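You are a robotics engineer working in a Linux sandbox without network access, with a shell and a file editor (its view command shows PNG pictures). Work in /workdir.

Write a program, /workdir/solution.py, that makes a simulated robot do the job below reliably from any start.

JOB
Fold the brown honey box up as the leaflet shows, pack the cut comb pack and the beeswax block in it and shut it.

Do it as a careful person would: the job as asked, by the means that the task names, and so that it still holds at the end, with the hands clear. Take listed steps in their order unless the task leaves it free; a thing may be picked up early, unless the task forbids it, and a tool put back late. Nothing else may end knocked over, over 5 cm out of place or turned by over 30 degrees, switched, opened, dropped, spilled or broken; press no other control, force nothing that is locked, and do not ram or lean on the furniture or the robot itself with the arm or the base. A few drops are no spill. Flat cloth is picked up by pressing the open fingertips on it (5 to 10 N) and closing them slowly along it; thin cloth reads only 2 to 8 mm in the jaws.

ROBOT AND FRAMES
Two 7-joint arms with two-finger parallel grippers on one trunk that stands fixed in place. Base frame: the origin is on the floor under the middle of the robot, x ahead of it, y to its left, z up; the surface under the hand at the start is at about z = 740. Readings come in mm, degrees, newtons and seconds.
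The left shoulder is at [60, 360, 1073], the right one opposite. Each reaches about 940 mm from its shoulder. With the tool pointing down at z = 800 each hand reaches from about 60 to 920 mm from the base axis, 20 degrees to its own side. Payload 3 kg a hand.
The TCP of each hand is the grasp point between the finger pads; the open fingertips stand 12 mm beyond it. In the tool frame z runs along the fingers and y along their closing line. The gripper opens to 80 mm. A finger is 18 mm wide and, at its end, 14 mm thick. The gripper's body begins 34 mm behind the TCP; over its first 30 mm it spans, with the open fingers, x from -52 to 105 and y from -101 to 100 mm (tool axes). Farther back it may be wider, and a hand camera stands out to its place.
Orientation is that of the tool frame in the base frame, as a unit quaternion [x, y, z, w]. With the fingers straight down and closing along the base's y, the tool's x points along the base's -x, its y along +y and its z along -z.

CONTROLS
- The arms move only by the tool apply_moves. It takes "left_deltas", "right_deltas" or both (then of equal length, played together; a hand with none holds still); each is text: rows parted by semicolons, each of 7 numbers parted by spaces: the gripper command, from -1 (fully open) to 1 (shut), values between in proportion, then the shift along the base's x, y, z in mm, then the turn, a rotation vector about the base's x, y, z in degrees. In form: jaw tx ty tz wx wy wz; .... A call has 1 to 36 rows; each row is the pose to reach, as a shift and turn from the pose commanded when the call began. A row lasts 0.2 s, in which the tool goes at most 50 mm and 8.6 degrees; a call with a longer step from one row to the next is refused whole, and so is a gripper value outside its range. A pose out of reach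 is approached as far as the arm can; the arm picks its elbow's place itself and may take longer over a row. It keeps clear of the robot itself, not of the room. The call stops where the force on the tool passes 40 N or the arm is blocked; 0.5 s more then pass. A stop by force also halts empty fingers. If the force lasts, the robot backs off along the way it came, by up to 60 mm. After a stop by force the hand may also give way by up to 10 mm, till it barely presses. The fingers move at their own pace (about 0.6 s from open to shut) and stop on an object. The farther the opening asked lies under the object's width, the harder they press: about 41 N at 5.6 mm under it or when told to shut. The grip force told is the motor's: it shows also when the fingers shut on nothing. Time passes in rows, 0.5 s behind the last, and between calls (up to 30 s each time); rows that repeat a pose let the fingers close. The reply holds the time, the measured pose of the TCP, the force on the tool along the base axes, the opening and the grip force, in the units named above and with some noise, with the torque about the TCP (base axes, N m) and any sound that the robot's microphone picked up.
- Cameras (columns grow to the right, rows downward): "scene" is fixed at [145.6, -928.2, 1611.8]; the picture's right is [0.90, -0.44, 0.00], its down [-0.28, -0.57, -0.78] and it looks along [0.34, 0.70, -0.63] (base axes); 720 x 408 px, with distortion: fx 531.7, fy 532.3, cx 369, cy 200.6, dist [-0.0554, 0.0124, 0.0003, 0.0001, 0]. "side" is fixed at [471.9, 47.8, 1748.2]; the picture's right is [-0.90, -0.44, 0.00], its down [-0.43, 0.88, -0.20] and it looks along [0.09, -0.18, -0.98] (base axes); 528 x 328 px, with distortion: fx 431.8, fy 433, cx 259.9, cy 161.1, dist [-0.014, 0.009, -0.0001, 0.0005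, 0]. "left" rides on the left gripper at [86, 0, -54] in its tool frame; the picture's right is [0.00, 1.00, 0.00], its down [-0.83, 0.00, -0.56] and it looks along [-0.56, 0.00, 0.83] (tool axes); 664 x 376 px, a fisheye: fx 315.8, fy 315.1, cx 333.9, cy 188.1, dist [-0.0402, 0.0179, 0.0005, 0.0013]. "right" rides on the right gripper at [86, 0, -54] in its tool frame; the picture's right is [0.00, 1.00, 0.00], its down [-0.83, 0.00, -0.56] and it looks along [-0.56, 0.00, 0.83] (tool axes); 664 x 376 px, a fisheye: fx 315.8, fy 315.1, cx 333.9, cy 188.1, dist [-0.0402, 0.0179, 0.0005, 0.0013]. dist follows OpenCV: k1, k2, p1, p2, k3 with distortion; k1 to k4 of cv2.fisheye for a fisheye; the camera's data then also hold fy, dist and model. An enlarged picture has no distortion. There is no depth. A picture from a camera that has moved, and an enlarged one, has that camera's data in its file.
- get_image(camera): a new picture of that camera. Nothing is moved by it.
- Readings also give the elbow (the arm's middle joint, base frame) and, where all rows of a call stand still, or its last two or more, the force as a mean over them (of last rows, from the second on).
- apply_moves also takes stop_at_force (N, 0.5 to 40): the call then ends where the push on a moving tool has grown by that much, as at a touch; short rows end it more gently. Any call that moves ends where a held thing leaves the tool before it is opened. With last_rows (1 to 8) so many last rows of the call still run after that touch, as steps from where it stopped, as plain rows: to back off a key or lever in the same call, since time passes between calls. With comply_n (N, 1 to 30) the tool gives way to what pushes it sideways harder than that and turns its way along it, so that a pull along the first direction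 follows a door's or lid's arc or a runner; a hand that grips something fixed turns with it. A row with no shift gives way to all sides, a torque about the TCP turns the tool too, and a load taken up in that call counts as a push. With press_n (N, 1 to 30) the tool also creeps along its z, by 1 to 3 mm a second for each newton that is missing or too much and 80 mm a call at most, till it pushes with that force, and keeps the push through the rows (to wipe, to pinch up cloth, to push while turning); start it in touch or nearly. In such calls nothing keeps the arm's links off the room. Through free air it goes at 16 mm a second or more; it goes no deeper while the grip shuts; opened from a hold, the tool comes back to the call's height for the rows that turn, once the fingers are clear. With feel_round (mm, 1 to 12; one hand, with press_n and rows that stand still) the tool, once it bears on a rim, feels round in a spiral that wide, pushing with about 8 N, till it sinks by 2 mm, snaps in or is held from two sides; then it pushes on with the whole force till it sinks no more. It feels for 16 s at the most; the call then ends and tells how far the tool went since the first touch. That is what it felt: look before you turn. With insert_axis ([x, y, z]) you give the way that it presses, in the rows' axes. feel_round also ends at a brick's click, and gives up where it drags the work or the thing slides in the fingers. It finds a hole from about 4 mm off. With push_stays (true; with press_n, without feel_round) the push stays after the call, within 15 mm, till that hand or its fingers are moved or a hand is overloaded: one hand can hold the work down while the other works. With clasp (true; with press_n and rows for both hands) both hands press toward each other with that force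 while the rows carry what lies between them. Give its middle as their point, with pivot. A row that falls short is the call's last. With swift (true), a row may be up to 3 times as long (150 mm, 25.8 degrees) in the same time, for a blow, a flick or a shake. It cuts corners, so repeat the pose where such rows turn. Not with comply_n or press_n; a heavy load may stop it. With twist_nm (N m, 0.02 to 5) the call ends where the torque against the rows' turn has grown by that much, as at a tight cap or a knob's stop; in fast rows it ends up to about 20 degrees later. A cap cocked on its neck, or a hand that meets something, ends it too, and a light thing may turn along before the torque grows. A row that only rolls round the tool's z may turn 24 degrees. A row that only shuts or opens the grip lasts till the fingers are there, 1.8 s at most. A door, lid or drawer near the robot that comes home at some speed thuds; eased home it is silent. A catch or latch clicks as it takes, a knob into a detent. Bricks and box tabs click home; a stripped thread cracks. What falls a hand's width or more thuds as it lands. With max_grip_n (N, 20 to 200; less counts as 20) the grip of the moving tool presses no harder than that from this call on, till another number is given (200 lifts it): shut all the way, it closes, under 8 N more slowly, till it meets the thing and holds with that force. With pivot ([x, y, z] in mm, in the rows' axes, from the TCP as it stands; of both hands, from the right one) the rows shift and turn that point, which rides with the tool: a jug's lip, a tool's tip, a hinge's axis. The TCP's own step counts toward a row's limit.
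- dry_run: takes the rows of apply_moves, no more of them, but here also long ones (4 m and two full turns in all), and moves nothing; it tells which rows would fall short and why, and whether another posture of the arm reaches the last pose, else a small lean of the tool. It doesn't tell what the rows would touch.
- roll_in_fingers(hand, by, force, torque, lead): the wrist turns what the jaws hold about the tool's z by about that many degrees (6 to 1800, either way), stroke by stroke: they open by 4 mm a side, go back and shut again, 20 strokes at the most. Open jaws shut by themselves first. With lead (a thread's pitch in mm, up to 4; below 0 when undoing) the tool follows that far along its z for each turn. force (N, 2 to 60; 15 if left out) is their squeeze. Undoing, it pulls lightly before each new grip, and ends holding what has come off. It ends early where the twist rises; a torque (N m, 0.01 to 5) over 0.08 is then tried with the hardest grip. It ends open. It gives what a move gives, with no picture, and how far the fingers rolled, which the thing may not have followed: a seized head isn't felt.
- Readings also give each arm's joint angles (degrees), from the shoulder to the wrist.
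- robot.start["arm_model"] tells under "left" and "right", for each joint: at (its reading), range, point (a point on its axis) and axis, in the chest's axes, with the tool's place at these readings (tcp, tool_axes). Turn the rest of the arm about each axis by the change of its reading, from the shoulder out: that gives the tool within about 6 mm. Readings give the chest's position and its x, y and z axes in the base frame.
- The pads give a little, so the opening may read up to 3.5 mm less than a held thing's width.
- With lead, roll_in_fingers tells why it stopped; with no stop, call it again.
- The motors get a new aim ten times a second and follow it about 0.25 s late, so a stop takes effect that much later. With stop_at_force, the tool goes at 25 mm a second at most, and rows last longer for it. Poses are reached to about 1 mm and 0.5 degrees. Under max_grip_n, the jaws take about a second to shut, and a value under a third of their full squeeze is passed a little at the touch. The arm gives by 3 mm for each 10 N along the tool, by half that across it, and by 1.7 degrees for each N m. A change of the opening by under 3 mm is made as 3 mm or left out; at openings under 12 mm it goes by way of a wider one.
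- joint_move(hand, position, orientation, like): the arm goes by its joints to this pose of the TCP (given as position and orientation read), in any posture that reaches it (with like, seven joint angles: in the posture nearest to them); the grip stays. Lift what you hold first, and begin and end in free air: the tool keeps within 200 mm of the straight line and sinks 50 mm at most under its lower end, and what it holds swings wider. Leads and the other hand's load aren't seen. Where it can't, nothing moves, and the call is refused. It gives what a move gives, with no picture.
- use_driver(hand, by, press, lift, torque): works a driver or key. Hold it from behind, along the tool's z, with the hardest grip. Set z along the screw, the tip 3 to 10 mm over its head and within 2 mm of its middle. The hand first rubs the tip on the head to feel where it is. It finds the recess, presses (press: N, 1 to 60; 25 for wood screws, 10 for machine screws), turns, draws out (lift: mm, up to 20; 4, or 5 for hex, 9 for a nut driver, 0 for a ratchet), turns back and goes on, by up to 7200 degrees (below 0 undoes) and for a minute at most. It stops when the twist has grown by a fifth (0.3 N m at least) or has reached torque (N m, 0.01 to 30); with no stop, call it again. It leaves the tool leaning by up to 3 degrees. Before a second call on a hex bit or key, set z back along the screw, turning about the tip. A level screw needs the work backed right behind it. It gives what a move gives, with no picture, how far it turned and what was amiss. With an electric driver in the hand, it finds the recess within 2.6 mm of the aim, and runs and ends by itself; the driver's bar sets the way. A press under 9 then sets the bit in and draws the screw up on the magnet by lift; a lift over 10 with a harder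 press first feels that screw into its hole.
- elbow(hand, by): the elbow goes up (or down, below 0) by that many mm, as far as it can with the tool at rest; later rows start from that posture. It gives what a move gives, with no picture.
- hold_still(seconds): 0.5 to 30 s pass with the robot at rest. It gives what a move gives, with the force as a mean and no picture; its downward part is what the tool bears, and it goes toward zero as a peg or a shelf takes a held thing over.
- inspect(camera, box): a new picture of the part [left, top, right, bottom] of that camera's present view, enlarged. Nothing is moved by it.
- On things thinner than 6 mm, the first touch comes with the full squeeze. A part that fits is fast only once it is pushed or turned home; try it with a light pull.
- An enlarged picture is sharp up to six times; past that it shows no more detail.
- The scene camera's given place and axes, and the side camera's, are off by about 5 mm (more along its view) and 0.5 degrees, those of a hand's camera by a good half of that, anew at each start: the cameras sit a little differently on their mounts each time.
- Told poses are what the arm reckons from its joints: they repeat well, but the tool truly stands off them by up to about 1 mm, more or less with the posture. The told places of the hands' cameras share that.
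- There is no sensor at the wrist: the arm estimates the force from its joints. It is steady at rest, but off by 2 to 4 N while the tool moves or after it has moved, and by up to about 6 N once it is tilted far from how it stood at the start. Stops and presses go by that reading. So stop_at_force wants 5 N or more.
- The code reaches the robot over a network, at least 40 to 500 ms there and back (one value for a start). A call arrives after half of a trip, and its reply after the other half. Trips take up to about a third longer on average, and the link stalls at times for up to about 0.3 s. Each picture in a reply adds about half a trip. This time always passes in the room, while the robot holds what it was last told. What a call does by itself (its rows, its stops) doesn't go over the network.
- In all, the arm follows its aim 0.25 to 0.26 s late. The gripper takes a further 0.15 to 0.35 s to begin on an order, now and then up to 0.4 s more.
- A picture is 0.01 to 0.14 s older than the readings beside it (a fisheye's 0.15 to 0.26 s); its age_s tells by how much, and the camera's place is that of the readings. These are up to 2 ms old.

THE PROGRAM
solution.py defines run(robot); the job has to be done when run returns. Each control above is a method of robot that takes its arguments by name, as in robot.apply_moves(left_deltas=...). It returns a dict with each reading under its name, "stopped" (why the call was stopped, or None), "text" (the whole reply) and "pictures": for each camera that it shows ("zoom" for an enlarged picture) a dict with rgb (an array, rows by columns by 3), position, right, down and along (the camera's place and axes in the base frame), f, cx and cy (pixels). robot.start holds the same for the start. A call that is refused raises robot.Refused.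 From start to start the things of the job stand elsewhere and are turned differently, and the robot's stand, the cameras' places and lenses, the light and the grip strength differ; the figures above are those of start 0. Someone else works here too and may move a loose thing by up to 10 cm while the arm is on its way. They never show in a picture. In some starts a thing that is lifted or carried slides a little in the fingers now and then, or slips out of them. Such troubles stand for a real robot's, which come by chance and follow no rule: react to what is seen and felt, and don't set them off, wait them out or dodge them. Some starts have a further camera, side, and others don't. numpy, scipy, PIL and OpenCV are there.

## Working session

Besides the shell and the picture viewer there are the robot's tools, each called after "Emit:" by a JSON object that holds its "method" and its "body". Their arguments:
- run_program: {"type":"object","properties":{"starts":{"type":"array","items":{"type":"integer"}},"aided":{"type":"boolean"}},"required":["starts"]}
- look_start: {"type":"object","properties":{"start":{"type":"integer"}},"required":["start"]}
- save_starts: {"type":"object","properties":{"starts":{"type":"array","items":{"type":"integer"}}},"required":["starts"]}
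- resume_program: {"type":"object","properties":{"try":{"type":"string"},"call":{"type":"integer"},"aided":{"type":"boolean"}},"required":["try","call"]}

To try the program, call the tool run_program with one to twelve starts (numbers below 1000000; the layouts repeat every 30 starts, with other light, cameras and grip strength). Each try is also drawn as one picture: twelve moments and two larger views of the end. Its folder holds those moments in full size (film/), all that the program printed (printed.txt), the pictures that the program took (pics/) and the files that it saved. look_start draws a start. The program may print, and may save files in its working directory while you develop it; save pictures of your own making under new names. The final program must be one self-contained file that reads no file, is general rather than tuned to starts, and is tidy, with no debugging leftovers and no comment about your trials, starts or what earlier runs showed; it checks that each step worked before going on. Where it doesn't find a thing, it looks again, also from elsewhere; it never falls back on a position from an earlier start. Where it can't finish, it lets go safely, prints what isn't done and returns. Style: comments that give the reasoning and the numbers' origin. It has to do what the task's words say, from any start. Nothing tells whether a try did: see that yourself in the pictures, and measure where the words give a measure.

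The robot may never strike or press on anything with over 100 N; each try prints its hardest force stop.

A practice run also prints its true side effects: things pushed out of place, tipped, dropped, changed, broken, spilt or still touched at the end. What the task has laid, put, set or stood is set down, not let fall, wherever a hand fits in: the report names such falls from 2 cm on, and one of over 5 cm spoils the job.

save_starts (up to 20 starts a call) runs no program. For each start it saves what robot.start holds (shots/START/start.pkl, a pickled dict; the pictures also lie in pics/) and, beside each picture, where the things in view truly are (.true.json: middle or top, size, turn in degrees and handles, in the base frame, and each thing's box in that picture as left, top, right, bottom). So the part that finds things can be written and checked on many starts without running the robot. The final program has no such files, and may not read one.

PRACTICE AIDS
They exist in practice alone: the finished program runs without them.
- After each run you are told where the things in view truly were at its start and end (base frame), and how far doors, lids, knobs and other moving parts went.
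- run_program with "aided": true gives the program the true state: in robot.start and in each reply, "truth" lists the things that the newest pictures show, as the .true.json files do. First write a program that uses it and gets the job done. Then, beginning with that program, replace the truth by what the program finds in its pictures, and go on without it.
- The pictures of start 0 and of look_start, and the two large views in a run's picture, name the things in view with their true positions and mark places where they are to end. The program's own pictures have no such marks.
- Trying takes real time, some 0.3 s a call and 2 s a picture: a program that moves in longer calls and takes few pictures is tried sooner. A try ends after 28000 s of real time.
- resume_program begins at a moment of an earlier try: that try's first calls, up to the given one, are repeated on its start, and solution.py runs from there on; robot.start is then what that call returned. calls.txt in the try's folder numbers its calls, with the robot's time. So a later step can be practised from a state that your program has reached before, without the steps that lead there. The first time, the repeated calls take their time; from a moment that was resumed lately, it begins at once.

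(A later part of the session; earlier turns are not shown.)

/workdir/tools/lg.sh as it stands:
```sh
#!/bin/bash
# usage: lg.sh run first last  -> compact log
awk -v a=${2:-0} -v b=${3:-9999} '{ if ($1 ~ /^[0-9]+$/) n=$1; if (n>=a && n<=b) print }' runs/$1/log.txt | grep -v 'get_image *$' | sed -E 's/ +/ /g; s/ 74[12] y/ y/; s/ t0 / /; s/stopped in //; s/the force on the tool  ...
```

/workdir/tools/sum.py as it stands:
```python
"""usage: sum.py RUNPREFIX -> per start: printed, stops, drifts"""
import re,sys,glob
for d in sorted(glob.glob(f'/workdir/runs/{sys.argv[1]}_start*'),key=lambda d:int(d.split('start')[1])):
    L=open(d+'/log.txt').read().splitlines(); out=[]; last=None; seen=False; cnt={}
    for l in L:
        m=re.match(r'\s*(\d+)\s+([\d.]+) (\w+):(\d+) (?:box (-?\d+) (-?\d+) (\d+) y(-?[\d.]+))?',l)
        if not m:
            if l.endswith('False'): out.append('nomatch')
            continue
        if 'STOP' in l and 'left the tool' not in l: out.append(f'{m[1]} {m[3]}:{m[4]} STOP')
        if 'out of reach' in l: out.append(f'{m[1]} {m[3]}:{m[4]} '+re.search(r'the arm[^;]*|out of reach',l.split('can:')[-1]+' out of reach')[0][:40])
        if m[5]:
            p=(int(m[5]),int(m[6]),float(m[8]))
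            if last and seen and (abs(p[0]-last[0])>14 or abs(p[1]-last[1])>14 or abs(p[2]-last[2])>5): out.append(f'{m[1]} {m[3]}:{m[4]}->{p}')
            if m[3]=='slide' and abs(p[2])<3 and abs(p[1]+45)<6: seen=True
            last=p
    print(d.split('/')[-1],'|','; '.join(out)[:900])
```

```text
truly, at the start (base frame, mm): brown honey box middle [400.0, 83.0, 741.0], turned -69.0 degrees; cut comb pack middle [327.0, 283.0, 750.0], turned -98.0 degrees; brown honey box inside top [401.0, 83.0, 743.0], turned -69.0 degrees; beeswax block middle [424.0, -177.0, 748.0], turned 12.0 degrees; brown honey box left lid wing middle [521.0, 224.0, 741.0], turned to 0.0 degrees (shut 90.0, open 0.0); brown honey box lid flap middle [619.0, 167.0, 741.0], turned to 0.0 degrees (shut 90.0, open 0.0); brown honey box left back ear middle [442.0, 204.0, 741.0], turned to 0.0 degrees (shut 90.0, open 0.0); lid middle [870.0, -310.0, 832.0], turned -78.0 degrees; brown honey box lid middle [550.0, 141.0, 741.0], turned to -0.0 degrees (shut 90.0, open 0.0); brown honey box right back ear middle [512.0, 21.0, 741.0], turned to 0.0 degrees (shut 90.0, open 0.0); brown honey box right lid wing middle [584.0, 60.0, 741.0], turned to 0.0 degrees (shut 90.0, open 0.0); brown honey box back wall middle [477.0, 113.0, 741.0], turned to -0.0 degrees (shut 90.0, open 0.0); honey jar middle [870.0, -310.0, 788.0], turned -78.0 degrees; brown honey box right side middle [435.0, -9.0, 741.0], turned to 0.0 degrees (shut 90.0, open 0.0); brown honey box left side middle [364.0, 174.0, 741.0], turned to 0.0 degrees (shut 90.0, open 0.0); lid middle [850.0, -420.0, 832.0], turned -110.0 degrees
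truly, at the end (base frame, mm): brown honey box middle [461.0, -60.0, 741.0], turned -1.0 degrees; cut comb pack middle [424.0, -56.0, 753.0], turned -91.0 degrees; brown honey box inside top [461.0, -58.0, 743.0], turned -1.0 degrees; beeswax block middle [482.0, -57.0, 751.0], turned 88.0 degrees; brown honey box wall top middle [460.0, -118.0, 785.0], turned to 79.0 degrees (shut 90.0, open 0.0); brown honey box front wall middle [460.0, -122.0, 763.0], turned to 89.4 degrees (shut 90.0, open 0.0); brown honey box left front ear middle [410.0, -117.0, 763.0], turned to 89.5 degrees (shut 90.0, open 0.0); brown honey box inner wall middle [460.0, -114.0, 765.0], turned to 99.9 degrees (shut 90.0, open 0.0); brown honey box lid flap middle [460.0, -110.0, 768.0], turned to 86.7 degrees (shut 90.0, open 0.0); brown honey box right front ear middle [509.0, -119.0, 763.0], turned to 89.5 degrees (shut 90.0, open 0.0); brown honey box lid middle [461.0, -53.0, 785.0], turned to 92.8 degrees (shut 90.0, open 0.0); brown honey box left lid wing middle [391.0, -54.0, 769.0], turned to 94.5 degrees (shut 90.0, open 0.0); brown honey box left side middle [385.0, -58.0, 763.0], turned to 89.5 degrees (shut 90.0, open 0.0); brown honey box right lid wing middle [533.0, -57.0, 769.0], turned to 90.1 degrees (shut 90.0, open 0.0); brown honey box right side middle [538.0, -62.0, 763.0], turned to 89.5 degrees (shut 90.0, open 0.0); brown honey box back wall middle [463.0, 3.0, 763.0], turned to 87.0 degrees (shut 90.0, open 0.0)
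truly, parts that move: brown honey box left lid wing turns from 90 (shut) to 0 (open) degrees: 0 at the start, 0 to 162.3 on the way, 94.5 at the end; brown honey box lid flap turns from 90 (shut) to 0 (open) degrees: 0 at the start, 0 to 130.1 on the way, 86.7 at the end; brown honey box left back ear turns from 90 (shut) to 0 (open) degrees: 0 at the start, -28.3 to 143.8 on the way, 89.3 at the end; brown honey box lid turns from 90 (shut) to 0 (open) degrees: -0 at the start, -0.3 to 92.8 on the way, 92.8 at the end; brown honey box right back ear turns from 90 (shut) to 0 (open) degrees: 0 at the start, -27.6 to 140.5 on the way, 89.3 at the end; brown honey box right lid wing turns from 90 (shut) to 0 (open) degrees: 0 at the start, 0 to 160.1 on the way, 90.1 at the end; brown honey box back wall turns from 90 (shut) to 0 (open) degrees: -0 at the start, -0.2 to 90.6 on the way, 87 at the end; brown honey box right side turns from 90 (shut) to 0 (open) degrees: 0 at the start, 0 to 148 on the way, 89.5 at the end
lifting the left side: stopped in row 1 (right hand): the force on the tool passed its limit at 40 N (the readings are from after the stop); the commanded pose is now the measured one
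The box is folded, packed and shut.

start 44: the program ran to its end; ended at 1190 s after 530 calls; force stops 1, the hardest at 40 N; side effects: none; picture: runs/057_start44/film.png
truly, at the start (base frame, mm): brown honey box middle [489.0, 65.0, 741.0], turned -116.0 degrees; cut comb pack middle [482.0, 302.0, 750.0], turned -37.0 degrees; brown honey box inside top [490.0, 65.0, 743.0], turned -116.0 degrees; beeswax block middle [602.0, -247.0, 748.0], turned -179.0 degrees; brown honey box right back ear middle [521.0, -59.0, 741.0], turned to 0.0 degrees (shut 90.0, open 0.0); brown honey box right lid wing middle [598.0, -85.0, 741.0], turned to 0.0 degrees (shut 90.0, open 0.0); brown honey box right side middle [446.0, -23.0, 741.0], turned to 0.0 degrees (shut 90.0, open 0.0); brown honey box lid middle [634.0, -5.0, 741.0], turned to -0.0 degrees (shut 90.0, open 0.0); brown honey box back wall middle [564.0, 29.0, 741.0], turned to -0.0 degrees (shut 90.0, open 0.0); brown honey box lid flap middle [700.0, -36.0, 741.0], turned to 0.0 degrees (shut 90.0, open 0.0); brown honey box right front ear middle [369.0, 14.0, 741.0], turned to -0.0 degrees (shut 90.0, open 0.0); brown honey box left lid wing middle [675.0, 73.0, 741.0], turned to 0.0 degrees (shut 90.0, open 0.0); brown honey box left back ear middle [606.0, 118.0, 741.0], turned to 0.0 degrees (shut 90.0, open 0.0); brown honey box front wall middle [414.0, 101.0, 741.0], turned to -0.0 degrees (shut 90.0, open 0.0); brown honey box left side middle [531.0, 154.0, 741.0], turned to 0.0 degrees (shut 90.0, open 0.0); brown honey box left front ear middle [454.0, 191.0, 741.0], turned to -0.0 degrees (shut 90.0, open 0.0)
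truly, at the end (base frame, mm): brown honey box middle [475.0, -67.0, 741.0], turned 2.0 degrees; cut comb pack middle [437.0, -65.0, 753.0], turned -87.0 degrees; brown honey box inside top [475.0, -65.0, 743.0], turned 2.0 degrees; beeswax block middle [496.0, -62.0, 751.0], turned -88.0 degrees; brown honey box wall top middle [477.0, -126.0, 785.0], turned to 78.2 degrees (shut 90.0, open 0.0); brown honey box left front ear middle [428.0, -127.0, 763.0], turned to 89.6 degrees (shut 90.0, open 0.0); brown honey box front wall middle [478.0, -129.0, 763.0], turned to 89.5 degrees (shut 90.0, open 0.0); brown honey box inner wall middle [477.0, -122.0, 765.0], turned to 100.6 degrees (shut 90.0, open 0.0); brown honey box lid flap middle [477.0, -117.0, 765.0], turned to 85.3 degrees (shut 90.0, open 0.0); brown honey box right front ear middle [527.0, -123.0, 763.0], turned to 89.5 degrees (shut 90.0, open 0.0); brown honey box lid middle [475.0, -60.0, 783.0], turned to 94.2 degrees (shut 90.0, open 0.0); brown honey box left side middle [398.0, -70.0, 763.0], turned to 89.6 degrees (shut 90.0, open 0.0); brown honey box left lid wing middle [404.0, -65.0, 767.0], turned to 94.0 degrees (shut 90.0, open 0.0); brown honey box right lid wing middle [547.0, -59.0, 767.0], turned to 90.0 degrees (shut 90.0, open 0.0); brown honey box right side middle [552.0, -64.0, 763.0], turned to 89.6 degrees (shut 90.0, open 0.0); brown honey box left back ear middle [420.0, -11.0, 763.0], turned to 89.3 degrees (shut 90.0, open 0.0)
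truly, parts that move: brown honey box right back ear turns from 90 (shut) to 0 (open) degrees: 0 at the start, -25.9 to 142.8 on the way, 89.3 at the end; brown honey box right lid wing turns from 90 (shut) to 0 (open) degrees: 0 at the start, 0 to 154.7 on the way, 90 at the end; brown honey box right side turns from 90 (shut) to 0 (open) degrees: 0 at the start, 0 to 147.5 on the way, 89.6 at the end; brown honey box lid turns from 90 (shut) to 0 (open) degrees: -0 at the start, -0.1 to 94.2 on the way, 94.2 at the end; brown honey box back wall turns from 90 (shut) to 0 (open) degrees: -0 at the start, -0.3 to 90.6 on the way, 87.2 at the end; brown honey box lid flap turns from 90 (shut) to 0 (open) degrees: 0 at the start, 0 to 118.2 on the way, 85.3 at the end; brown honey box right front ear turns from 90 (shut) to 0 (open) degrees: -0 at the start, -25.5 to 143.3 on the way, 89.5 at the end; brown honey box left lid wing turns from 90 (shut) to 0 (open) degrees: 0 at the start, 0 to 159.2 on the way, 94 at the end
folding the right wing: stopped in row 10 (left hand): the force on the tool passed its limit at 40 N (the readings are from after the stop); the commanded pose is now the measured one
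The box is folded, packed and shut.

start 45: the program ran to its end; ended at 1197 s after 560 calls; force stops 1, the hardest at 40 N; side effects: none; picture: runs/057_start45/film.png
truly, at the start (base frame, mm): brown honey box middle [490.0, 56.0, 741.0], turned -107.0 degrees; cut comb pack middle [677.0, 151.0, 750.0], turned -176.0 degrees; brown honey box inside top [491.0, 55.0, 743.0], turned -107.0 degrees; beeswax block middle [422.0, -243.0, 748.0], turned -177.0 degrees; brown honey box left side middle [519.0, 150.0, 741.0], turned to 0.0 degrees (shut 90.0, open 0.0); brown honey box left back ear middle [598.0, 125.0, 741.0], turned to 0.0 degrees (shut 90.0, open 0.0); brown honey box left front ear middle [437.0, 175.0, 741.0], turned to -0.0 degrees (shut 90.0, open 0.0); brown honey box left lid wing middle [672.0, 91.0, 741.0], turned to 0.0 degrees (shut 90.0, open 0.0); brown honey box back wall middle [569.0, 31.0, 741.0], turned to -0.0 degrees (shut 90.0, open 0.0); brown honey box front wall middle [410.0, 81.0, 741.0], turned to -0.0 degrees (shut 90.0, open 0.0); brown honey box lid middle [644.0, 8.0, 741.0], turned to -0.0 degrees (shut 90.0, open 0.0); brown honey box wall top middle [386.0, 88.0, 741.0], turned to -0.0 degrees (shut 90.0, open 0.0); brown honey box right back ear middle [540.0, -62.0, 741.0], turned to 0.0 degrees (shut 90.0, open 0.0); brown honey box right side middle [461.0, -38.0, 741.0], turned to 0.0 degrees (shut 90.0, open 0.0); brown honey box inner wall middle [363.0, 95.0, 741.0], turned to 0.0 degrees (shut 90.0, open 0.0); brown honey box right lid wing middle [620.0, -77.0, 741.0], turned to 0.0 degrees (shut 90.0, open 0.0)
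truly, at the end (base frame, mm): brown honey box middle [490.0, -60.0, 741.0], turned 4.0 degrees; cut comb pack middle [452.0, -61.0, 753.0], turned -85.0 degrees; brown honey box inside top [490.0, -58.0, 743.0], turned 4.0 degrees; beeswax block middle [510.0, -55.0, 751.0], turned -86.0 degrees; brown honey box wall top middle [494.0, -118.0, 785.0], turned to 80.1 degrees (shut 90.0, open 0.0); brown honey box left front ear middle [445.0, -122.0, 763.0], turned to 89.5 degrees (shut 90.0, open 0.0); brown honey box front wall middle [494.0, -122.0, 763.0], turned to 89.4 degrees (shut 90.0, open 0.0); brown honey box inner wall middle [494.0, -115.0, 764.0], turned to 98.8 degrees (shut 90.0, open 0.0); brown honey box lid flap middle [494.0, -110.0, 767.0], turned to 86.3 degrees (shut 90.0, open 0.0); brown honey box right front ear middle [544.0, -115.0, 763.0], turned to 89.5 degrees (shut 90.0, open 0.0); brown honey box left side middle [413.0, -66.0, 763.0], turned to 89.5 degrees (shut 90.0, open 0.0); brown honey box left lid wing middle [418.0, -61.0, 768.0], turned to 92.2 degrees (shut 90.0, open 0.0); brown honey box lid middle [489.0, -53.0, 784.0], turned to 93.2 degrees (shut 90.0, open 0.0); brown honey box right lid wing middle [561.0, -50.0, 768.0], turned to 90.1 degrees (shut 90.0, open 0.0); brown honey box right side middle [566.0, -54.0, 763.0], turned to 89.5 degrees (shut 90.0, open 0.0); brown honey box left back ear middle [433.0, -5.0, 763.0], turned to 89.3 degrees (shut 90.0, open 0.0)
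truly, parts that move: brown honey box left side turns from 90 (shut) to 0 (open) degrees: 0 at the start, 0 to 148.6 on the way, 89.5 at the end; brown honey box left back ear turns from 90 (shut) to 0 (open) degrees: 0 at the start, -28.4 to 139.2 on the way, 89.3 at the end; brown honey box left front ear turns from 90 (shut) to 0 (open) degrees: -0 at the start, -27.9 to 149.1 on the way, 89.5 at the end; brown honey box left lid wing turns from 90 (shut) to 0 (open) degrees: 0 at the start, 0 to 158 on the way, 92.2 at the end; brown honey box back wall turns from 90 (shut) to 0 (open) degrees: -0 at the start, -0.7 to 90.6 on the way, 87.1 at the end; brown honey box front wall turns from 90 (shut) to 0 (open) degrees: -0 at the start, -0 to 95.7 on the way, 89.4 at the end; brown honey box lid turns from 90 (shut) to 0 (open) degrees: -0 at the start, -0.1 to 93.2 on the way, 93.2 at the end; brown honey box wall top turns from 90 (shut) to 0 (open) degrees: -0 at the start, -0.5 to 80.4 on the way, 80.1 at the end
folding the back ears: stopped in row 23 (right hand): the force on the tool passed its limit at 40 N (the readings are from after the stop); the commanded pose is now the measured one
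The box is folded, packed and shut.

start 47: the program ran to its end; ended at 1161 s after 537 calls; force stops 0; side effects: none; picture: runs/057_start47/film.png
truly, at the start (base frame, mm): brown honey box middle [425.0, 59.0, 741.0], turned -109.0 degrees; cut comb pack middle [515.0, 274.0, 750.0], turned 113.0 degrees; brown honey box inside top [427.0, 59.0, 743.0], turned -109.0 degrees; beeswax block middle [466.0, -137.0, 748.0], turned -133.0 degrees; brown honey box left front ear middle [377.0, 180.0, 741.0], turned to -0.0 degrees (shut 90.0, open 0.0); brown honey box left side middle [458.0, 152.0, 741.0], turned to 0.0 degrees (shut 90.0, open 0.0); brown honey box left back ear middle [535.0, 124.0, 741.0], turned to 0.0 degrees (shut 90.0, open 0.0); brown honey box right lid wing middle [550.0, -78.0, 741.0], turned to 0.0 degrees (shut 90.0, open 0.0); brown honey box right back ear middle [470.0, -61.0, 741.0], turned to 0.0 degrees (shut 90.0, open 0.0); brown honey box lid flap middle [646.0, -19.0, 741.0], turned to 0.0 degrees (shut 90.0, open 0.0); brown honey box lid middle [577.0, 6.0, 741.0], turned to -0.0 degrees (shut 90.0, open 0.0); brown honey box front wall middle [346.0, 87.0, 741.0], turned to -0.0 degrees (shut 90.0, open 0.0); brown honey box wall top middle [323.0, 95.0, 741.0], turned to -0.0 degrees (shut 90.0, open 0.0); brown honey box left lid wing middle [609.0, 87.0, 741.0], turned to 0.0 degrees (shut 90.0, open 0.0); brown honey box inner wall middle [300.0, 103.0, 741.0], turned to 0.0 degrees (shut 90.0, open 0.0); leaflet middle [778.0, 160.0, 873.0], turned -76.0 degrees
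truly, at the end (base frame, mm): brown honey box middle [480.0, -58.0, 741.0], turned -2.0 degrees; cut comb pack middle [442.0, -55.0, 753.0], turned 89.0 degrees; brown honey box inside top [480.0, -56.0, 743.0], turned -2.0 degrees; beeswax block middle [501.0, -53.0, 751.0], turned -92.0 degrees; brown honey box wall top middle [478.0, -117.0, 785.0], turned to 78.5 degrees (shut 90.0, open 0.0); brown honey box left front ear middle [428.0, -115.0, 763.0], turned to 89.6 degrees (shut 90.0, open 0.0); brown honey box front wall middle [478.0, -120.0, 763.0], turned to 89.5 degrees (shut 90.0, open 0.0); brown honey box inner wall middle [478.0, -113.0, 765.0], turned to 100.4 degrees (shut 90.0, open 0.0); brown honey box lid flap middle [478.0, -108.0, 766.0], turned to 86.0 degrees (shut 90.0, open 0.0); brown honey box right front ear middle [527.0, -118.0, 763.0], turned to 89.5 degrees (shut 90.0, open 0.0); brown honey box lid middle [480.0, -51.0, 784.0], turned to 93.5 degrees (shut 90.0, open 0.0); brown honey box left side middle [403.0, -56.0, 763.0], turned to 89.5 degrees (shut 90.0, open 0.0); brown honey box left lid wing middle [409.0, -52.0, 768.0], turned to 93.3 degrees (shut 90.0, open 0.0); brown honey box right lid wing middle [552.0, -55.0, 768.0], turned to 90.0 degrees (shut 90.0, open 0.0); brown honey box right side middle [556.0, -60.0, 763.0], turned to 89.5 degrees (shut 90.0, open 0.0); brown honey box left back ear middle [429.0, 2.0, 763.0], turned to 89.3 degrees (shut 90.0, open 0.0)
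truly, parts that move: brown honey box left front ear turns from 90 (shut) to 0 (open) degrees: -0 at the start, -28.7 to 152.4 on the way, 89.6 at the end; brown honey box left side turns from 90 (shut) to 0 (open) degrees: 0 at the start, 0 to 148.8 on the way, 89.5 at the end; brown honey box left back ear turns from 90 (shut) to 0 (open) degrees: 0 at the start, -29.3 to 143.7 on the way, 89.3 at the end; brown honey box right lid wing turns from 90 (shut) to 0 (open) degrees: 0 at the start, 0 to 161.2 on the way, 90 at the end; brown honey box right back ear turns from 90 (shut) to 0 (open) degrees: 0 at the start, -24.2 to 143.2 on the way, 89.3 at the end; brown honey box lid flap turns from 90 (shut) to 0 (open) degrees: 0 at the start, 0 to 125.4 on the way, 86 at the end; brown honey box lid turns from 90 (shut) to 0 (open) degrees: -0 at the start, -0.1 to 93.5 on the way, 93.5 at the end; brown honey box front wall turns from 90 (shut) to 0 (open) degrees: -0 at the start, -0.1 to 96.6 on the way, 89.5 at the end
The box is folded, packed and shut.

start 48: the program ran to its end; ended at 1382 s after 560 calls; force stops 0; side effects: none; picture: runs/057_start48/film.png
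truly, at the start (base frame, mm): brown honey box middle [451.0, -31.0, 741.0], turned -81.0 degrees; cut comb pack middle [480.0, 271.0, 750.0], turned 0.0 degrees; brown honey box inside top [453.0, -30.0, 743.0], turned -81.0 degrees; beeswax block middle [431.0, -219.0, 748.0], turned -26.0 degrees; brown honey box right back ear middle [547.0, -115.0, 741.0], turned to 0.0 degrees (shut 90.0, open 0.0); brown honey box right side middle [466.0, -128.0, 741.0], turned to 0.0 degrees (shut 90.0, open 0.0); brown honey box right lid wing middle [626.0, -93.0, 741.0], turned to 0.0 degrees (shut 90.0, open 0.0); brown honey box left back ear middle [518.0, 78.0, 741.0], turned to 0.0 degrees (shut 90.0, open 0.0); brown honey box right front ear middle [381.0, -140.0, 741.0], turned to -0.0 degrees (shut 90.0, open 0.0); brown honey box left side middle [436.0, 66.0, 741.0], turned to 0.0 degrees (shut 90.0, open 0.0); brown honey box left lid wing middle [600.0, 81.0, 741.0], turned to 0.0 degrees (shut 90.0, open 0.0); brown honey box back wall middle [533.0, -18.0, 741.0], turned to -0.0 degrees (shut 90.0, open 0.0); brown honey box lid middle [610.0, -7.0, 741.0], turned to -0.0 degrees (shut 90.0, open 0.0); brown honey box left front ear middle [352.0, 54.0, 741.0], turned to -0.0 degrees (shut 90.0, open 0.0); leaflet middle [809.0, 105.0, 873.0], turned -82.0 degrees; brown honey box lid flap middle [683.0, 4.0, 741.0], turned to 0.0 degrees (shut 90.0, open 0.0)
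truly, at the end (base frame, mm): brown honey box middle [476.0, -61.0, 741.0], turned 0.0 degrees; cut comb pack middle [438.0, -59.0, 753.0], turned -90.0 degrees; brown honey box inside top [476.0, -59.0, 743.0], turned 0.0 degrees; beeswax block middle [496.0, -57.0, 751.0], turned -90.0 degrees; brown honey box wall top middle [476.0, -120.0, 785.0], turned to 79.3 degrees (shut 90.0, open 0.0); brown honey box left front ear middle [427.0, -120.0, 763.0], turned to 89.5 degrees (shut 90.0, open 0.0); brown honey box front wall middle [476.0, -123.0, 763.0], turned to 89.4 degrees (shut 90.0, open 0.0); brown honey box inner wall middle [476.0, -116.0, 765.0], turned to 99.6 degrees (shut 90.0, open 0.0); brown honey box lid flap middle [476.0, -111.0, 768.0], turned to 86.6 degrees (shut 90.0, open 0.0); brown honey box right front ear middle [526.0, -120.0, 763.0], turned to 89.5 degrees (shut 90.0, open 0.0); brown honey box lid middle [476.0, -54.0, 785.0], turned to 92.8 degrees (shut 90.0, open 0.0); brown honey box left lid wing middle [406.0, -57.0, 769.0], turned to 95.7 degrees (shut 90.0, open 0.0); brown honey box left side middle [399.0, -61.0, 763.0], turned to 89.5 degrees (shut 90.0, open 0.0); brown honey box right lid wing middle [548.0, -57.0, 769.0], turned to 89.8 degrees (shut 90.0, open 0.0); brown honey box right side middle [553.0, -61.0, 763.0], turned to 89.5 degrees (shut 90.0, open 0.0); brown honey box left back ear middle [424.0, -3.0, 763.0], turned to 89.3 degrees (shut 90.0, open 0.0)
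truly, parts that move: brown honey box right back ear turns from 90 (shut) to 0 (open) degrees: 0 at the start, -26.9 to 140.5 on the way, 89.3 at the end; brown honey box right side turns from 90 (shut) to 0 (open) degrees: 0 at the start, 0 to 147.8 on the way, 89.5 at the end; brown honey box right lid wing turns from 90 (shut) to 0 (open) degrees: 0 at the start, 0 to 162.1 on the way, 89.8 at the end; brown honey box left back ear turns from 90 (shut) to 0 (open) degrees: 0 at the start, -28.6 to 144.9 on the way, 89.3 at the end; brown honey box right front ear turns from 90 (shut) to 0 (open) degrees: -0 at the start, -26.4 to 142.5 on the way, 89.5 at the end; brown honey box left side turns from 90 (shut) to 0 (open) degrees: 0 at the start, 0 to 148.6 on the way, 89.5 at the end; brown honey box left lid wing turns from 90 (shut) to 0 (open) degrees: 0 at the start, 0 to 163.5 on the way, 95.7 at the end; brown honey box back wall turns from 90 (shut) to 0 (open) degrees: -0 at the start, -0.2 to 90.6 on the way, 87.1 at the end
shutting the lid: the fingers have slipped off the front wall
The box is folded, packed and shut.

start 49: the program ran to its end; ended at 1220 s after 534 calls; force stops 0; side effects: none; picture: runs/057_start49/film.png
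truly, at the start (base frame, mm): brown honey box middle [438.0, 25.0, 741.0], turned -111.0 degrees; cut comb pack middle [588.0, 242.0, 750.0], turned 56.0 degrees; brown honey box inside top [439.0, 24.0, 743.0], turned -111.0 degrees; beeswax block middle [435.0, -240.0, 748.0], turned 111.0 degrees; brown honey box right lid wing middle [558.0, -116.0, 741.0], turned to 0.0 degrees (shut 90.0, open 0.0); brown honey box lid flap middle [656.0, -60.0, 741.0], turned to 0.0 degrees (shut 90.0, open 0.0); brown honey box right back ear middle [479.0, -96.0, 741.0], turned to 0.0 degrees (shut 90.0, open 0.0); brown honey box lid middle [588.0, -33.0, 741.0], turned to -0.0 degrees (shut 90.0, open 0.0); leaflet middle [790.0, -17.0, 873.0], turned -92.0 degrees; brown honey box back wall middle [515.0, -5.0, 741.0], turned to -0.0 degrees (shut 90.0, open 0.0); brown honey box right side middle [402.0, -66.0, 741.0], turned to 0.0 degrees (shut 90.0, open 0.0); brown honey box left lid wing middle [622.0, 47.0, 741.0], turned to 0.0 degrees (shut 90.0, open 0.0); lid middle [870.0, -310.0, 832.0], turned -78.0 degrees; brown honey box left side middle [473.0, 117.0, 741.0], turned to 0.0 degrees (shut 90.0, open 0.0); brown honey box left back ear middle [550.0, 86.0, 741.0], turned to 0.0 degrees (shut 90.0, open 0.0); brown honey box left front ear middle [394.0, 147.0, 741.0], turned to -0.0 degrees (shut 90.0, open 0.0)
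truly, at the end (base frame, mm): brown honey box middle [474.0, -50.0, 741.0], turned 1.0 degrees; cut comb pack middle [436.0, -48.0, 753.0], turned 91.0 degrees; brown honey box inside top [474.0, -48.0, 743.0], turned 1.0 degrees; beeswax block middle [494.0, -46.0, 751.0], turned 91.0 degrees; brown honey box wall top middle [475.0, -109.0, 785.0], turned to 79.3 degrees (shut 90.0, open 0.0); brown honey box left front ear middle [425.0, -109.0, 763.0], turned to 89.5 degrees (shut 90.0, open 0.0); brown honey box front wall middle [475.0, -112.0, 763.0], turned to 89.4 degrees (shut 90.0, open 0.0); brown honey box inner wall middle [475.0, -105.0, 765.0], turned to 99.6 degrees (shut 90.0, open 0.0); brown honey box lid flap middle [475.0, -100.0, 764.0], turned to 85.2 degrees (shut 90.0, open 0.0); brown honey box right front ear middle [524.0, -108.0, 763.0], turned to 89.5 degrees (shut 90.0, open 0.0); brown honey box lid middle [474.0, -43.0, 783.0], turned to 94.4 degrees (shut 90.0, open 0.0); brown honey box left side middle [398.0, -51.0, 763.0], turned to 89.6 degrees (shut 90.0, open 0.0); brown honey box left lid wing middle [403.0, -46.0, 767.0], turned to 94.1 degrees (shut 90.0, open 0.0); brown honey box right lid wing middle [546.0, -45.0, 767.0], turned to 90.6 degrees (shut 90.0, open 0.0); brown honey box right side middle [551.0, -49.0, 763.0], turned to 89.6 degrees (shut 90.0, open 0.0); brown honey box back wall middle [474.0, 13.0, 763.0], turned to 87.2 degrees (shut 90.0, open 0.0)
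truly, parts that move: brown honey box right lid wing turns from 90 (shut) to 0 (open) degrees: 0 at the start, 0 to 156 on the way, 90.6 at the end; brown honey box lid flap turns from 90 (shut) to 0 (open) degrees: 0 at the start, 0 to 119.7 on the way, 85.2 at the end; brown honey box right back ear turns from 90 (shut) to 0 (open) degrees: 0 at the start, -28.2 to 140.2 on the way, 89.3 at the end; brown honey box lid turns from 90 (shut) to 0 (open) degrees: -0 at the start, -0.1 to 94.4 on the way, 94.4 at the end; brown honey box back wall turns from 90 (shut) to 0 (open) degrees: -0 at the start, -0.4 to 90.6 on the way, 87.2 at the end; brown honey box right side turns from 90 (shut) to 0 (open) degrees: 0 at the start, 0 to 148.6 on the way, 89.6 at the end; brown honey box left lid wing turns from 90 (shut) to 0 (open) degrees: 0 at the start, 0 to 160.5 on the way, 94.1 at the end; brown honey box left side turns from 90 (shut) to 0 (open) degrees: 0 at the start, 0 to 148.5 on the way, 89.6 at the end
raising the back wall: the fingers have slipped off the front wall
The box is folded, packed and shut.

start 50: the program ran to its end; ended at 1241 s after 538 calls; force stops 0; side effects: none; picture: runs/057_start50/film.png
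truly, at the start (base frame, mm): brown honey box middle [379.0, -36.0, 741.0], turned -113.0 degrees; cut comb pack middle [481.0, 194.0, 750.0], turned 172.0 degrees; brown honey box inside top [380.0, -37.0, 743.0], turned -113.0 degrees; beeswax block middle [341.0, -330.0, 748.0], turned -169.0 degrees; brown honey box right lid wing middle [496.0, -181.0, 741.0], turned to 0.0 degrees (shut 90.0, open 0.0); brown honey box right back ear middle [417.0, -159.0, 741.0], turned to 0.0 degrees (shut 90.0, open 0.0); brown honey box left back ear middle [493.0, 22.0, 741.0], turned to 0.0 degrees (shut 90.0, open 0.0); brown honey box left lid wing middle [564.0, -19.0, 741.0], turned to 0.0 degrees (shut 90.0, open 0.0); brown honey box right side middle [341.0, -127.0, 741.0], turned to 0.0 degrees (shut 90.0, open 0.0); brown honey box left side middle [417.0, 54.0, 741.0], turned to 0.0 degrees (shut 90.0, open 0.0); leaflet middle [798.0, -21.0, 873.0], turned -86.0 degrees; brown honey box lid middle [528.0, -99.0, 741.0], turned to -0.0 degrees (shut 90.0, open 0.0); brown honey box lid flap middle [595.0, -127.0, 741.0], turned to 0.0 degrees (shut 90.0, open 0.0); brown honey box back wall middle [456.0, -69.0, 741.0], turned to -0.0 degrees (shut 90.0, open 0.0); brown honey box left front ear middle [338.0, 87.0, 741.0], turned to -0.0 degrees (shut 90.0, open 0.0); brown honey box right front ear middle [262.0, -94.0, 741.0], turned to -0.0 degrees (shut 90.0, open 0.0)
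truly, at the end (base frame, mm): brown honey box middle [490.0, -53.0, 741.0], turned 5.0 degrees; cut comb pack middle [452.0, -55.0, 753.0], turned 96.0 degrees; brown honey box inside top [490.0, -51.0, 743.0], turned 5.0 degrees; beeswax block middle [510.0, -47.0, 751.0], turned -85.0 degrees; brown honey box wall top middle [496.0, -111.0, 785.0], turned to 79.2 degrees (shut 90.0, open 0.0); brown honey box left front ear middle [446.0, -116.0, 763.0], turned to 89.5 degrees (shut 90.0, open 0.0); brown honey box front wall middle [496.0, -115.0, 763.0], turned to 89.4 degrees (shut 90.0, open 0.0); brown honey box inner wall middle [495.0, -107.0, 765.0], turned to 99.7 degrees (shut 90.0, open 0.0); brown honey box lid flap middle [495.0, -103.0, 767.0], turned to 86.4 degrees (shut 90.0, open 0.0); brown honey box right front ear middle [545.0, -106.0, 763.0], turned to 89.5 degrees (shut 90.0, open 0.0); brown honey box left side middle [414.0, -60.0, 763.0], turned to 89.5 degrees (shut 90.0, open 0.0); brown honey box left lid wing middle [419.0, -55.0, 769.0], turned to 94.7 degrees (shut 90.0, open 0.0); brown honey box lid middle [489.0, -46.0, 784.0], turned to 93.1 degrees (shut 90.0, open 0.0); brown honey box right lid wing middle [561.0, -42.0, 768.0], turned to 90.1 degrees (shut 90.0, open 0.0); brown honey box right side middle [566.0, -46.0, 763.0], turned to 89.5 degrees (shut 90.0, open 0.0); brown honey box back wall middle [484.0, 9.0, 763.0], turned to 87.1 degrees (shut 90.0, open 0.0)
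truly, parts that move: brown honey box right lid wing turns from 90 (shut) to 0 (open) degrees: 0 at the start, 0 to 160.8 on the way, 90.1 at the end; brown honey box right back ear turns from 90 (shut) to 0 (open) degrees: 0 at the start, -28.7 to 140.4 on the way, 89.3 at the end; brown honey box left back ear turns from 90 (shut) to 0 (open) degrees: 0 at the start, -28 to 143.6 on the way, 89.3 at the end; brown honey box left lid wing turns from 90 (shut) to 0 (open) degrees: 0 at the start, 0 to 161.9 on the way, 94.7 at the end; brown honey box right side turns from 90 (shut) to 0 (open) degrees: 0 at the start, 0 to 148.7 on the way, 89.5 at the end; brown honey box left side turns from 90 (shut) to 0 (open) degrees: 0 at the start, 0 to 148.5 on the way, 89.5 at the end; brown honey box lid turns from 90 (shut) to 0 (open) degrees: -0 at the start, -0.1 to 93.1 on the way, 93.1 at the end; brown honey box lid flap turns from 90 (shut) to 0 (open) degrees: 0 at the start, 0 to 131.7 on the way, 86.4 at the end
raising the back wall: the fingers have slipped off the front wall
The box is folded, packed and shut.
```

```bash
cd /workdir
python3 tools/sum.py 057; tools/lg.sh 057_start39 100 300 260 | grep -E "lfe=" | sed -E 's/ \[.*//; s/ box / /' | cut -c1-175 | head -32
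```

```text
057_start30 | 262 slide:890->(537, -46, 0.4); nomatch
057_start35 | 454 slide:890->(472, -46, 0.0); nomatch
057_start37 | 190 slide:890->(473, -46, 0.4); nomatch
057_start39 | 175 slide:890->(538, -46, 0.4); nomatch
057_start41 | 202 slide:890->(472, -45, 0.0); nomatch
057_start42 | 97 bite:826 STOP; nomatch
057_start44 | 175 slide:890->(472, -45, 0.0); 324 stroke:847 STOP; nomatch
057_start45 | 180 act:1013 STOP; 198 slide:890->(489, -46, 0.4); nomatch
057_start47 | 184 slide:890->(473, -44, 0.0); nomatch
057_start48 | 392 slide:890->(472, -46, 0.0); nomatch
057_start49 | 390 slide:890->(473, -46, 0.0); nomatch
057_start50 | nomatch
152 291.5 act:969 564 -46 y1.5 LF14 R(12.3 1.6 21.8)(-48.9 1.9 23.1) g61.2 f6.8 F(-13 -4 19) lfe=-11 ls=143 lbe=-11 
153 297.1 act:971 564 -46 y1.5 LF15 RF11 hold_still lfe=-34 ls=150 lbe=-35 
154 300.7 act:972 564 -46 y1.5 LF15 R(-38.6 0.9 69.9)(-98.3 1.7 69.9) g59.7 f0.1 F(0 1 -2) lfe=-14 ls=87 lbe=-14 
 SEE 564.7 -45.1 y1.7 err(0.7 0.9 -0.1) rs=86/84 rfe=-9/-8 rbe=-9/-8 ls=87/87 lfe=-13/-14 lbe=-15/-14 ag 0.98 0.99 True
 SEE 564.8 -45.4 y1.6 err(0.8 0.5 -0.1) rs=85/84 rfe=-9/-8 rbe=-9/-8 ls=87/87 lfe=-14/-14 lbe=-15/-14 ag 0.99 0.98 True
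 SEE 537.5 -43.9 y0.1 err(-0.5 1.1 0.1) rs=87/85 rfe=-9/-8 rbe=-9/-8 ls=88/87 lfe=-13/-14 lbe=-14/-14 ag 1.02 1.02 True
 SEE 538.0 -44.9 y0.1 err(-0.0 0.1 0.1) rs=86/85 rfe=-9/-8 rbe=-9/-8 ls=87/87 lfe=-14/-14 lbe=-15/-14 ag 1.00 1.00 True
 SEE 535.9 -44.9 y1.3 err(0.9 1.1 0.2) rs=79/78 rfe=-9/-8 rbe=80/80 ls=80/80 lfe=-14/-14 lbe=82/79 ag 0.95 0.96 True
 SEE 536.0 -44.5 y1.3 err(1.1 1.5 0.3) rs=79/78 rfe=-9/-8 rbe=82/80 ls=80/80 lfe=56/-14 lbe=78/79 ag 0.98 0.98 True
 SEE 536.9 -45.0 y1.4 err(0.9 0.9 0.3) rs=80/79 rfe=79/83 rbe=82/80 ls=80/80 lfe=84/-14 lbe=77/79 ag 0.98 0.98 True
 SEE 537.3 -45.9 y1.3 err(1.3 0.1 0.2) rs=80/79 rfe=80/83 rbe=82/80 ls=80/80 lfe=84/-14 lbe=77/79 ag 0.98 0.98 True
 SEE 537.4 -42.4 y1.5 err(1.4 -0.4 0.1) iw=26/27 rs=80/79 rfe=80/83 rbe=82/80 ls=80/80 lfe=84/-14 lbe=77/79 ag 0.96 0.95 True
 SEE 536.7 -40.6 y1.5 err(0.7 1.4 0.1) iw=25/27 rs=80/79 rfe=78/83 rbe=82/80 ls=80/80 lfe=84/-14 lbe=78/79 ag 0.94 0.94 True
262 567.0 raise_front:1055 537 -42 y1.4 LF18 R(1.3 -37.1 55.2)(1.3 -37.1 55.2) g0.0 f32.8 F(-6 -16 19) lfe=-64 ls=83 rs=78 rfe=114 fw=95 wt=42 iw=36 bw=1 
264 574.4 raise_front:1058 538 -40 y2.1 LF18 RF19 hold_still lfe=-65 ls=84 rs=83 rfe=118 fw=93 wt=57 
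265 578.4 raise_front:1059 538 -40 y2.1 LF18 R(-2.1 -129.5 98.4)(-2.1 -129.5 98.4) g0.0 f32.5 F(0 1 -1) lfe=-37 ls=82 rfe=83 fw=53 wt=30 iw=28 
 SEE 537.3 -38.8 y1.9 err(0.4 2.2 -0.2) fw=52/53 wt=28/30 iw=29/28 rs=84/83 rfe=75/83 rbe=79/76 ls=83/82 lfe=84/-37 lbe=79/77 ag 1.01 1.02 True
281 614.9 lock_front:1077 537 -41 y1.8 t1 LF20 R(1.1 -65.3 37.3)(0.9 -34.7 62.8) g39.9 f0.9 F(-1 -4 1) lfe=-41 ls=80 rs=82 rfe=88 fw=84 wt=40 iw=35 
282 615.9 lock_front:1080 537 -41 743 y1.8 t1 LF20 R(0.9 -62.6 37.9)(0.7 -27.7 57.2) g39.9 f1.3 F(1 -2 0) lfe=-42 ls=76 rfe=91 fw=88 wt=45 iw=39 bw=1 
298 638.2 lock_front:1085 538 -40 743 y2.1 t1 LF17 R(0.8 -62.6 11.4)(0.8 -49.3 11.5) g13.3 f3.7 F(-3 -4 10) lfe=-43 ls=78 wt=72 iw=102 
```

```bash
cd /workdir && ls && wc -l src/*.py
```

```text
__pycache__
dev
exp
lib.py
mk
mk.sh
mkd
pics
runs
shots
solution.py
src
src_048
src_053
st1.py
st2.py
st3.py
start0
tools
view
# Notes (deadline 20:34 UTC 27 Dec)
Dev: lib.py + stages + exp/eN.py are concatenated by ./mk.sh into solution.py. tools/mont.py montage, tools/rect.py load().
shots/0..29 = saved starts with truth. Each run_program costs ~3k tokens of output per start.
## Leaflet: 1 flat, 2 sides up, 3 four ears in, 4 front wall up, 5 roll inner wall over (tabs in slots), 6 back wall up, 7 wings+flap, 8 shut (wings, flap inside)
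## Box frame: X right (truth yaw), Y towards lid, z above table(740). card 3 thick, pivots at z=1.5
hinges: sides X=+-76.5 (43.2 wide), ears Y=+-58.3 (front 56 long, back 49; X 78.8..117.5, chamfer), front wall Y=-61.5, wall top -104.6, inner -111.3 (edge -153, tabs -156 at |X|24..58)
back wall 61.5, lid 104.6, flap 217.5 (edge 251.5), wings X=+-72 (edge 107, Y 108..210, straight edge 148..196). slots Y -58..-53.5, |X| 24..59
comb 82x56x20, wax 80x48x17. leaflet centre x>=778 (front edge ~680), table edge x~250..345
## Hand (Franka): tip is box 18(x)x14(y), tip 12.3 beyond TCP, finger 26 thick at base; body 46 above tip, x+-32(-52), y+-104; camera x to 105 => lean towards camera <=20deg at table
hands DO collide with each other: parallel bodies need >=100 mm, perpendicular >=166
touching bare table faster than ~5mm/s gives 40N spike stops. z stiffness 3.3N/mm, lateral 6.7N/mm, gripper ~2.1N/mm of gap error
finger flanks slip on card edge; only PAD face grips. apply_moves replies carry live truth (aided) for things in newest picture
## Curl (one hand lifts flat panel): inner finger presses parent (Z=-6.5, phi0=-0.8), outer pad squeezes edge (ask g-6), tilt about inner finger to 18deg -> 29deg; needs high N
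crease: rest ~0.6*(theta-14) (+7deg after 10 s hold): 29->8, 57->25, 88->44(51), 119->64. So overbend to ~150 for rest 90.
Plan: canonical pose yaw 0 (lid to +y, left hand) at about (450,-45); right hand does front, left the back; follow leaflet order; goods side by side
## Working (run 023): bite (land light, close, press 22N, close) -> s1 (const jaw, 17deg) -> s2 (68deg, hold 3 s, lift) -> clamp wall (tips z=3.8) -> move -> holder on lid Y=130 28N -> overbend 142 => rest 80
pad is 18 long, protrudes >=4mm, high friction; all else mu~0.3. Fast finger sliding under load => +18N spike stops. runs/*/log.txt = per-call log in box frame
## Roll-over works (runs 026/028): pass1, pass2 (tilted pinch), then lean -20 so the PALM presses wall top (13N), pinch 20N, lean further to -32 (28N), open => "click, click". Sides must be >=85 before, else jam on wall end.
resume 028_start5 call 162 = tray locked
  187 src/a_core.py
  292 src/b_vision.py
  273 src/c_job.py
  398 src/d_fold.py
  256 src/e_shut.py
 1406 total
```

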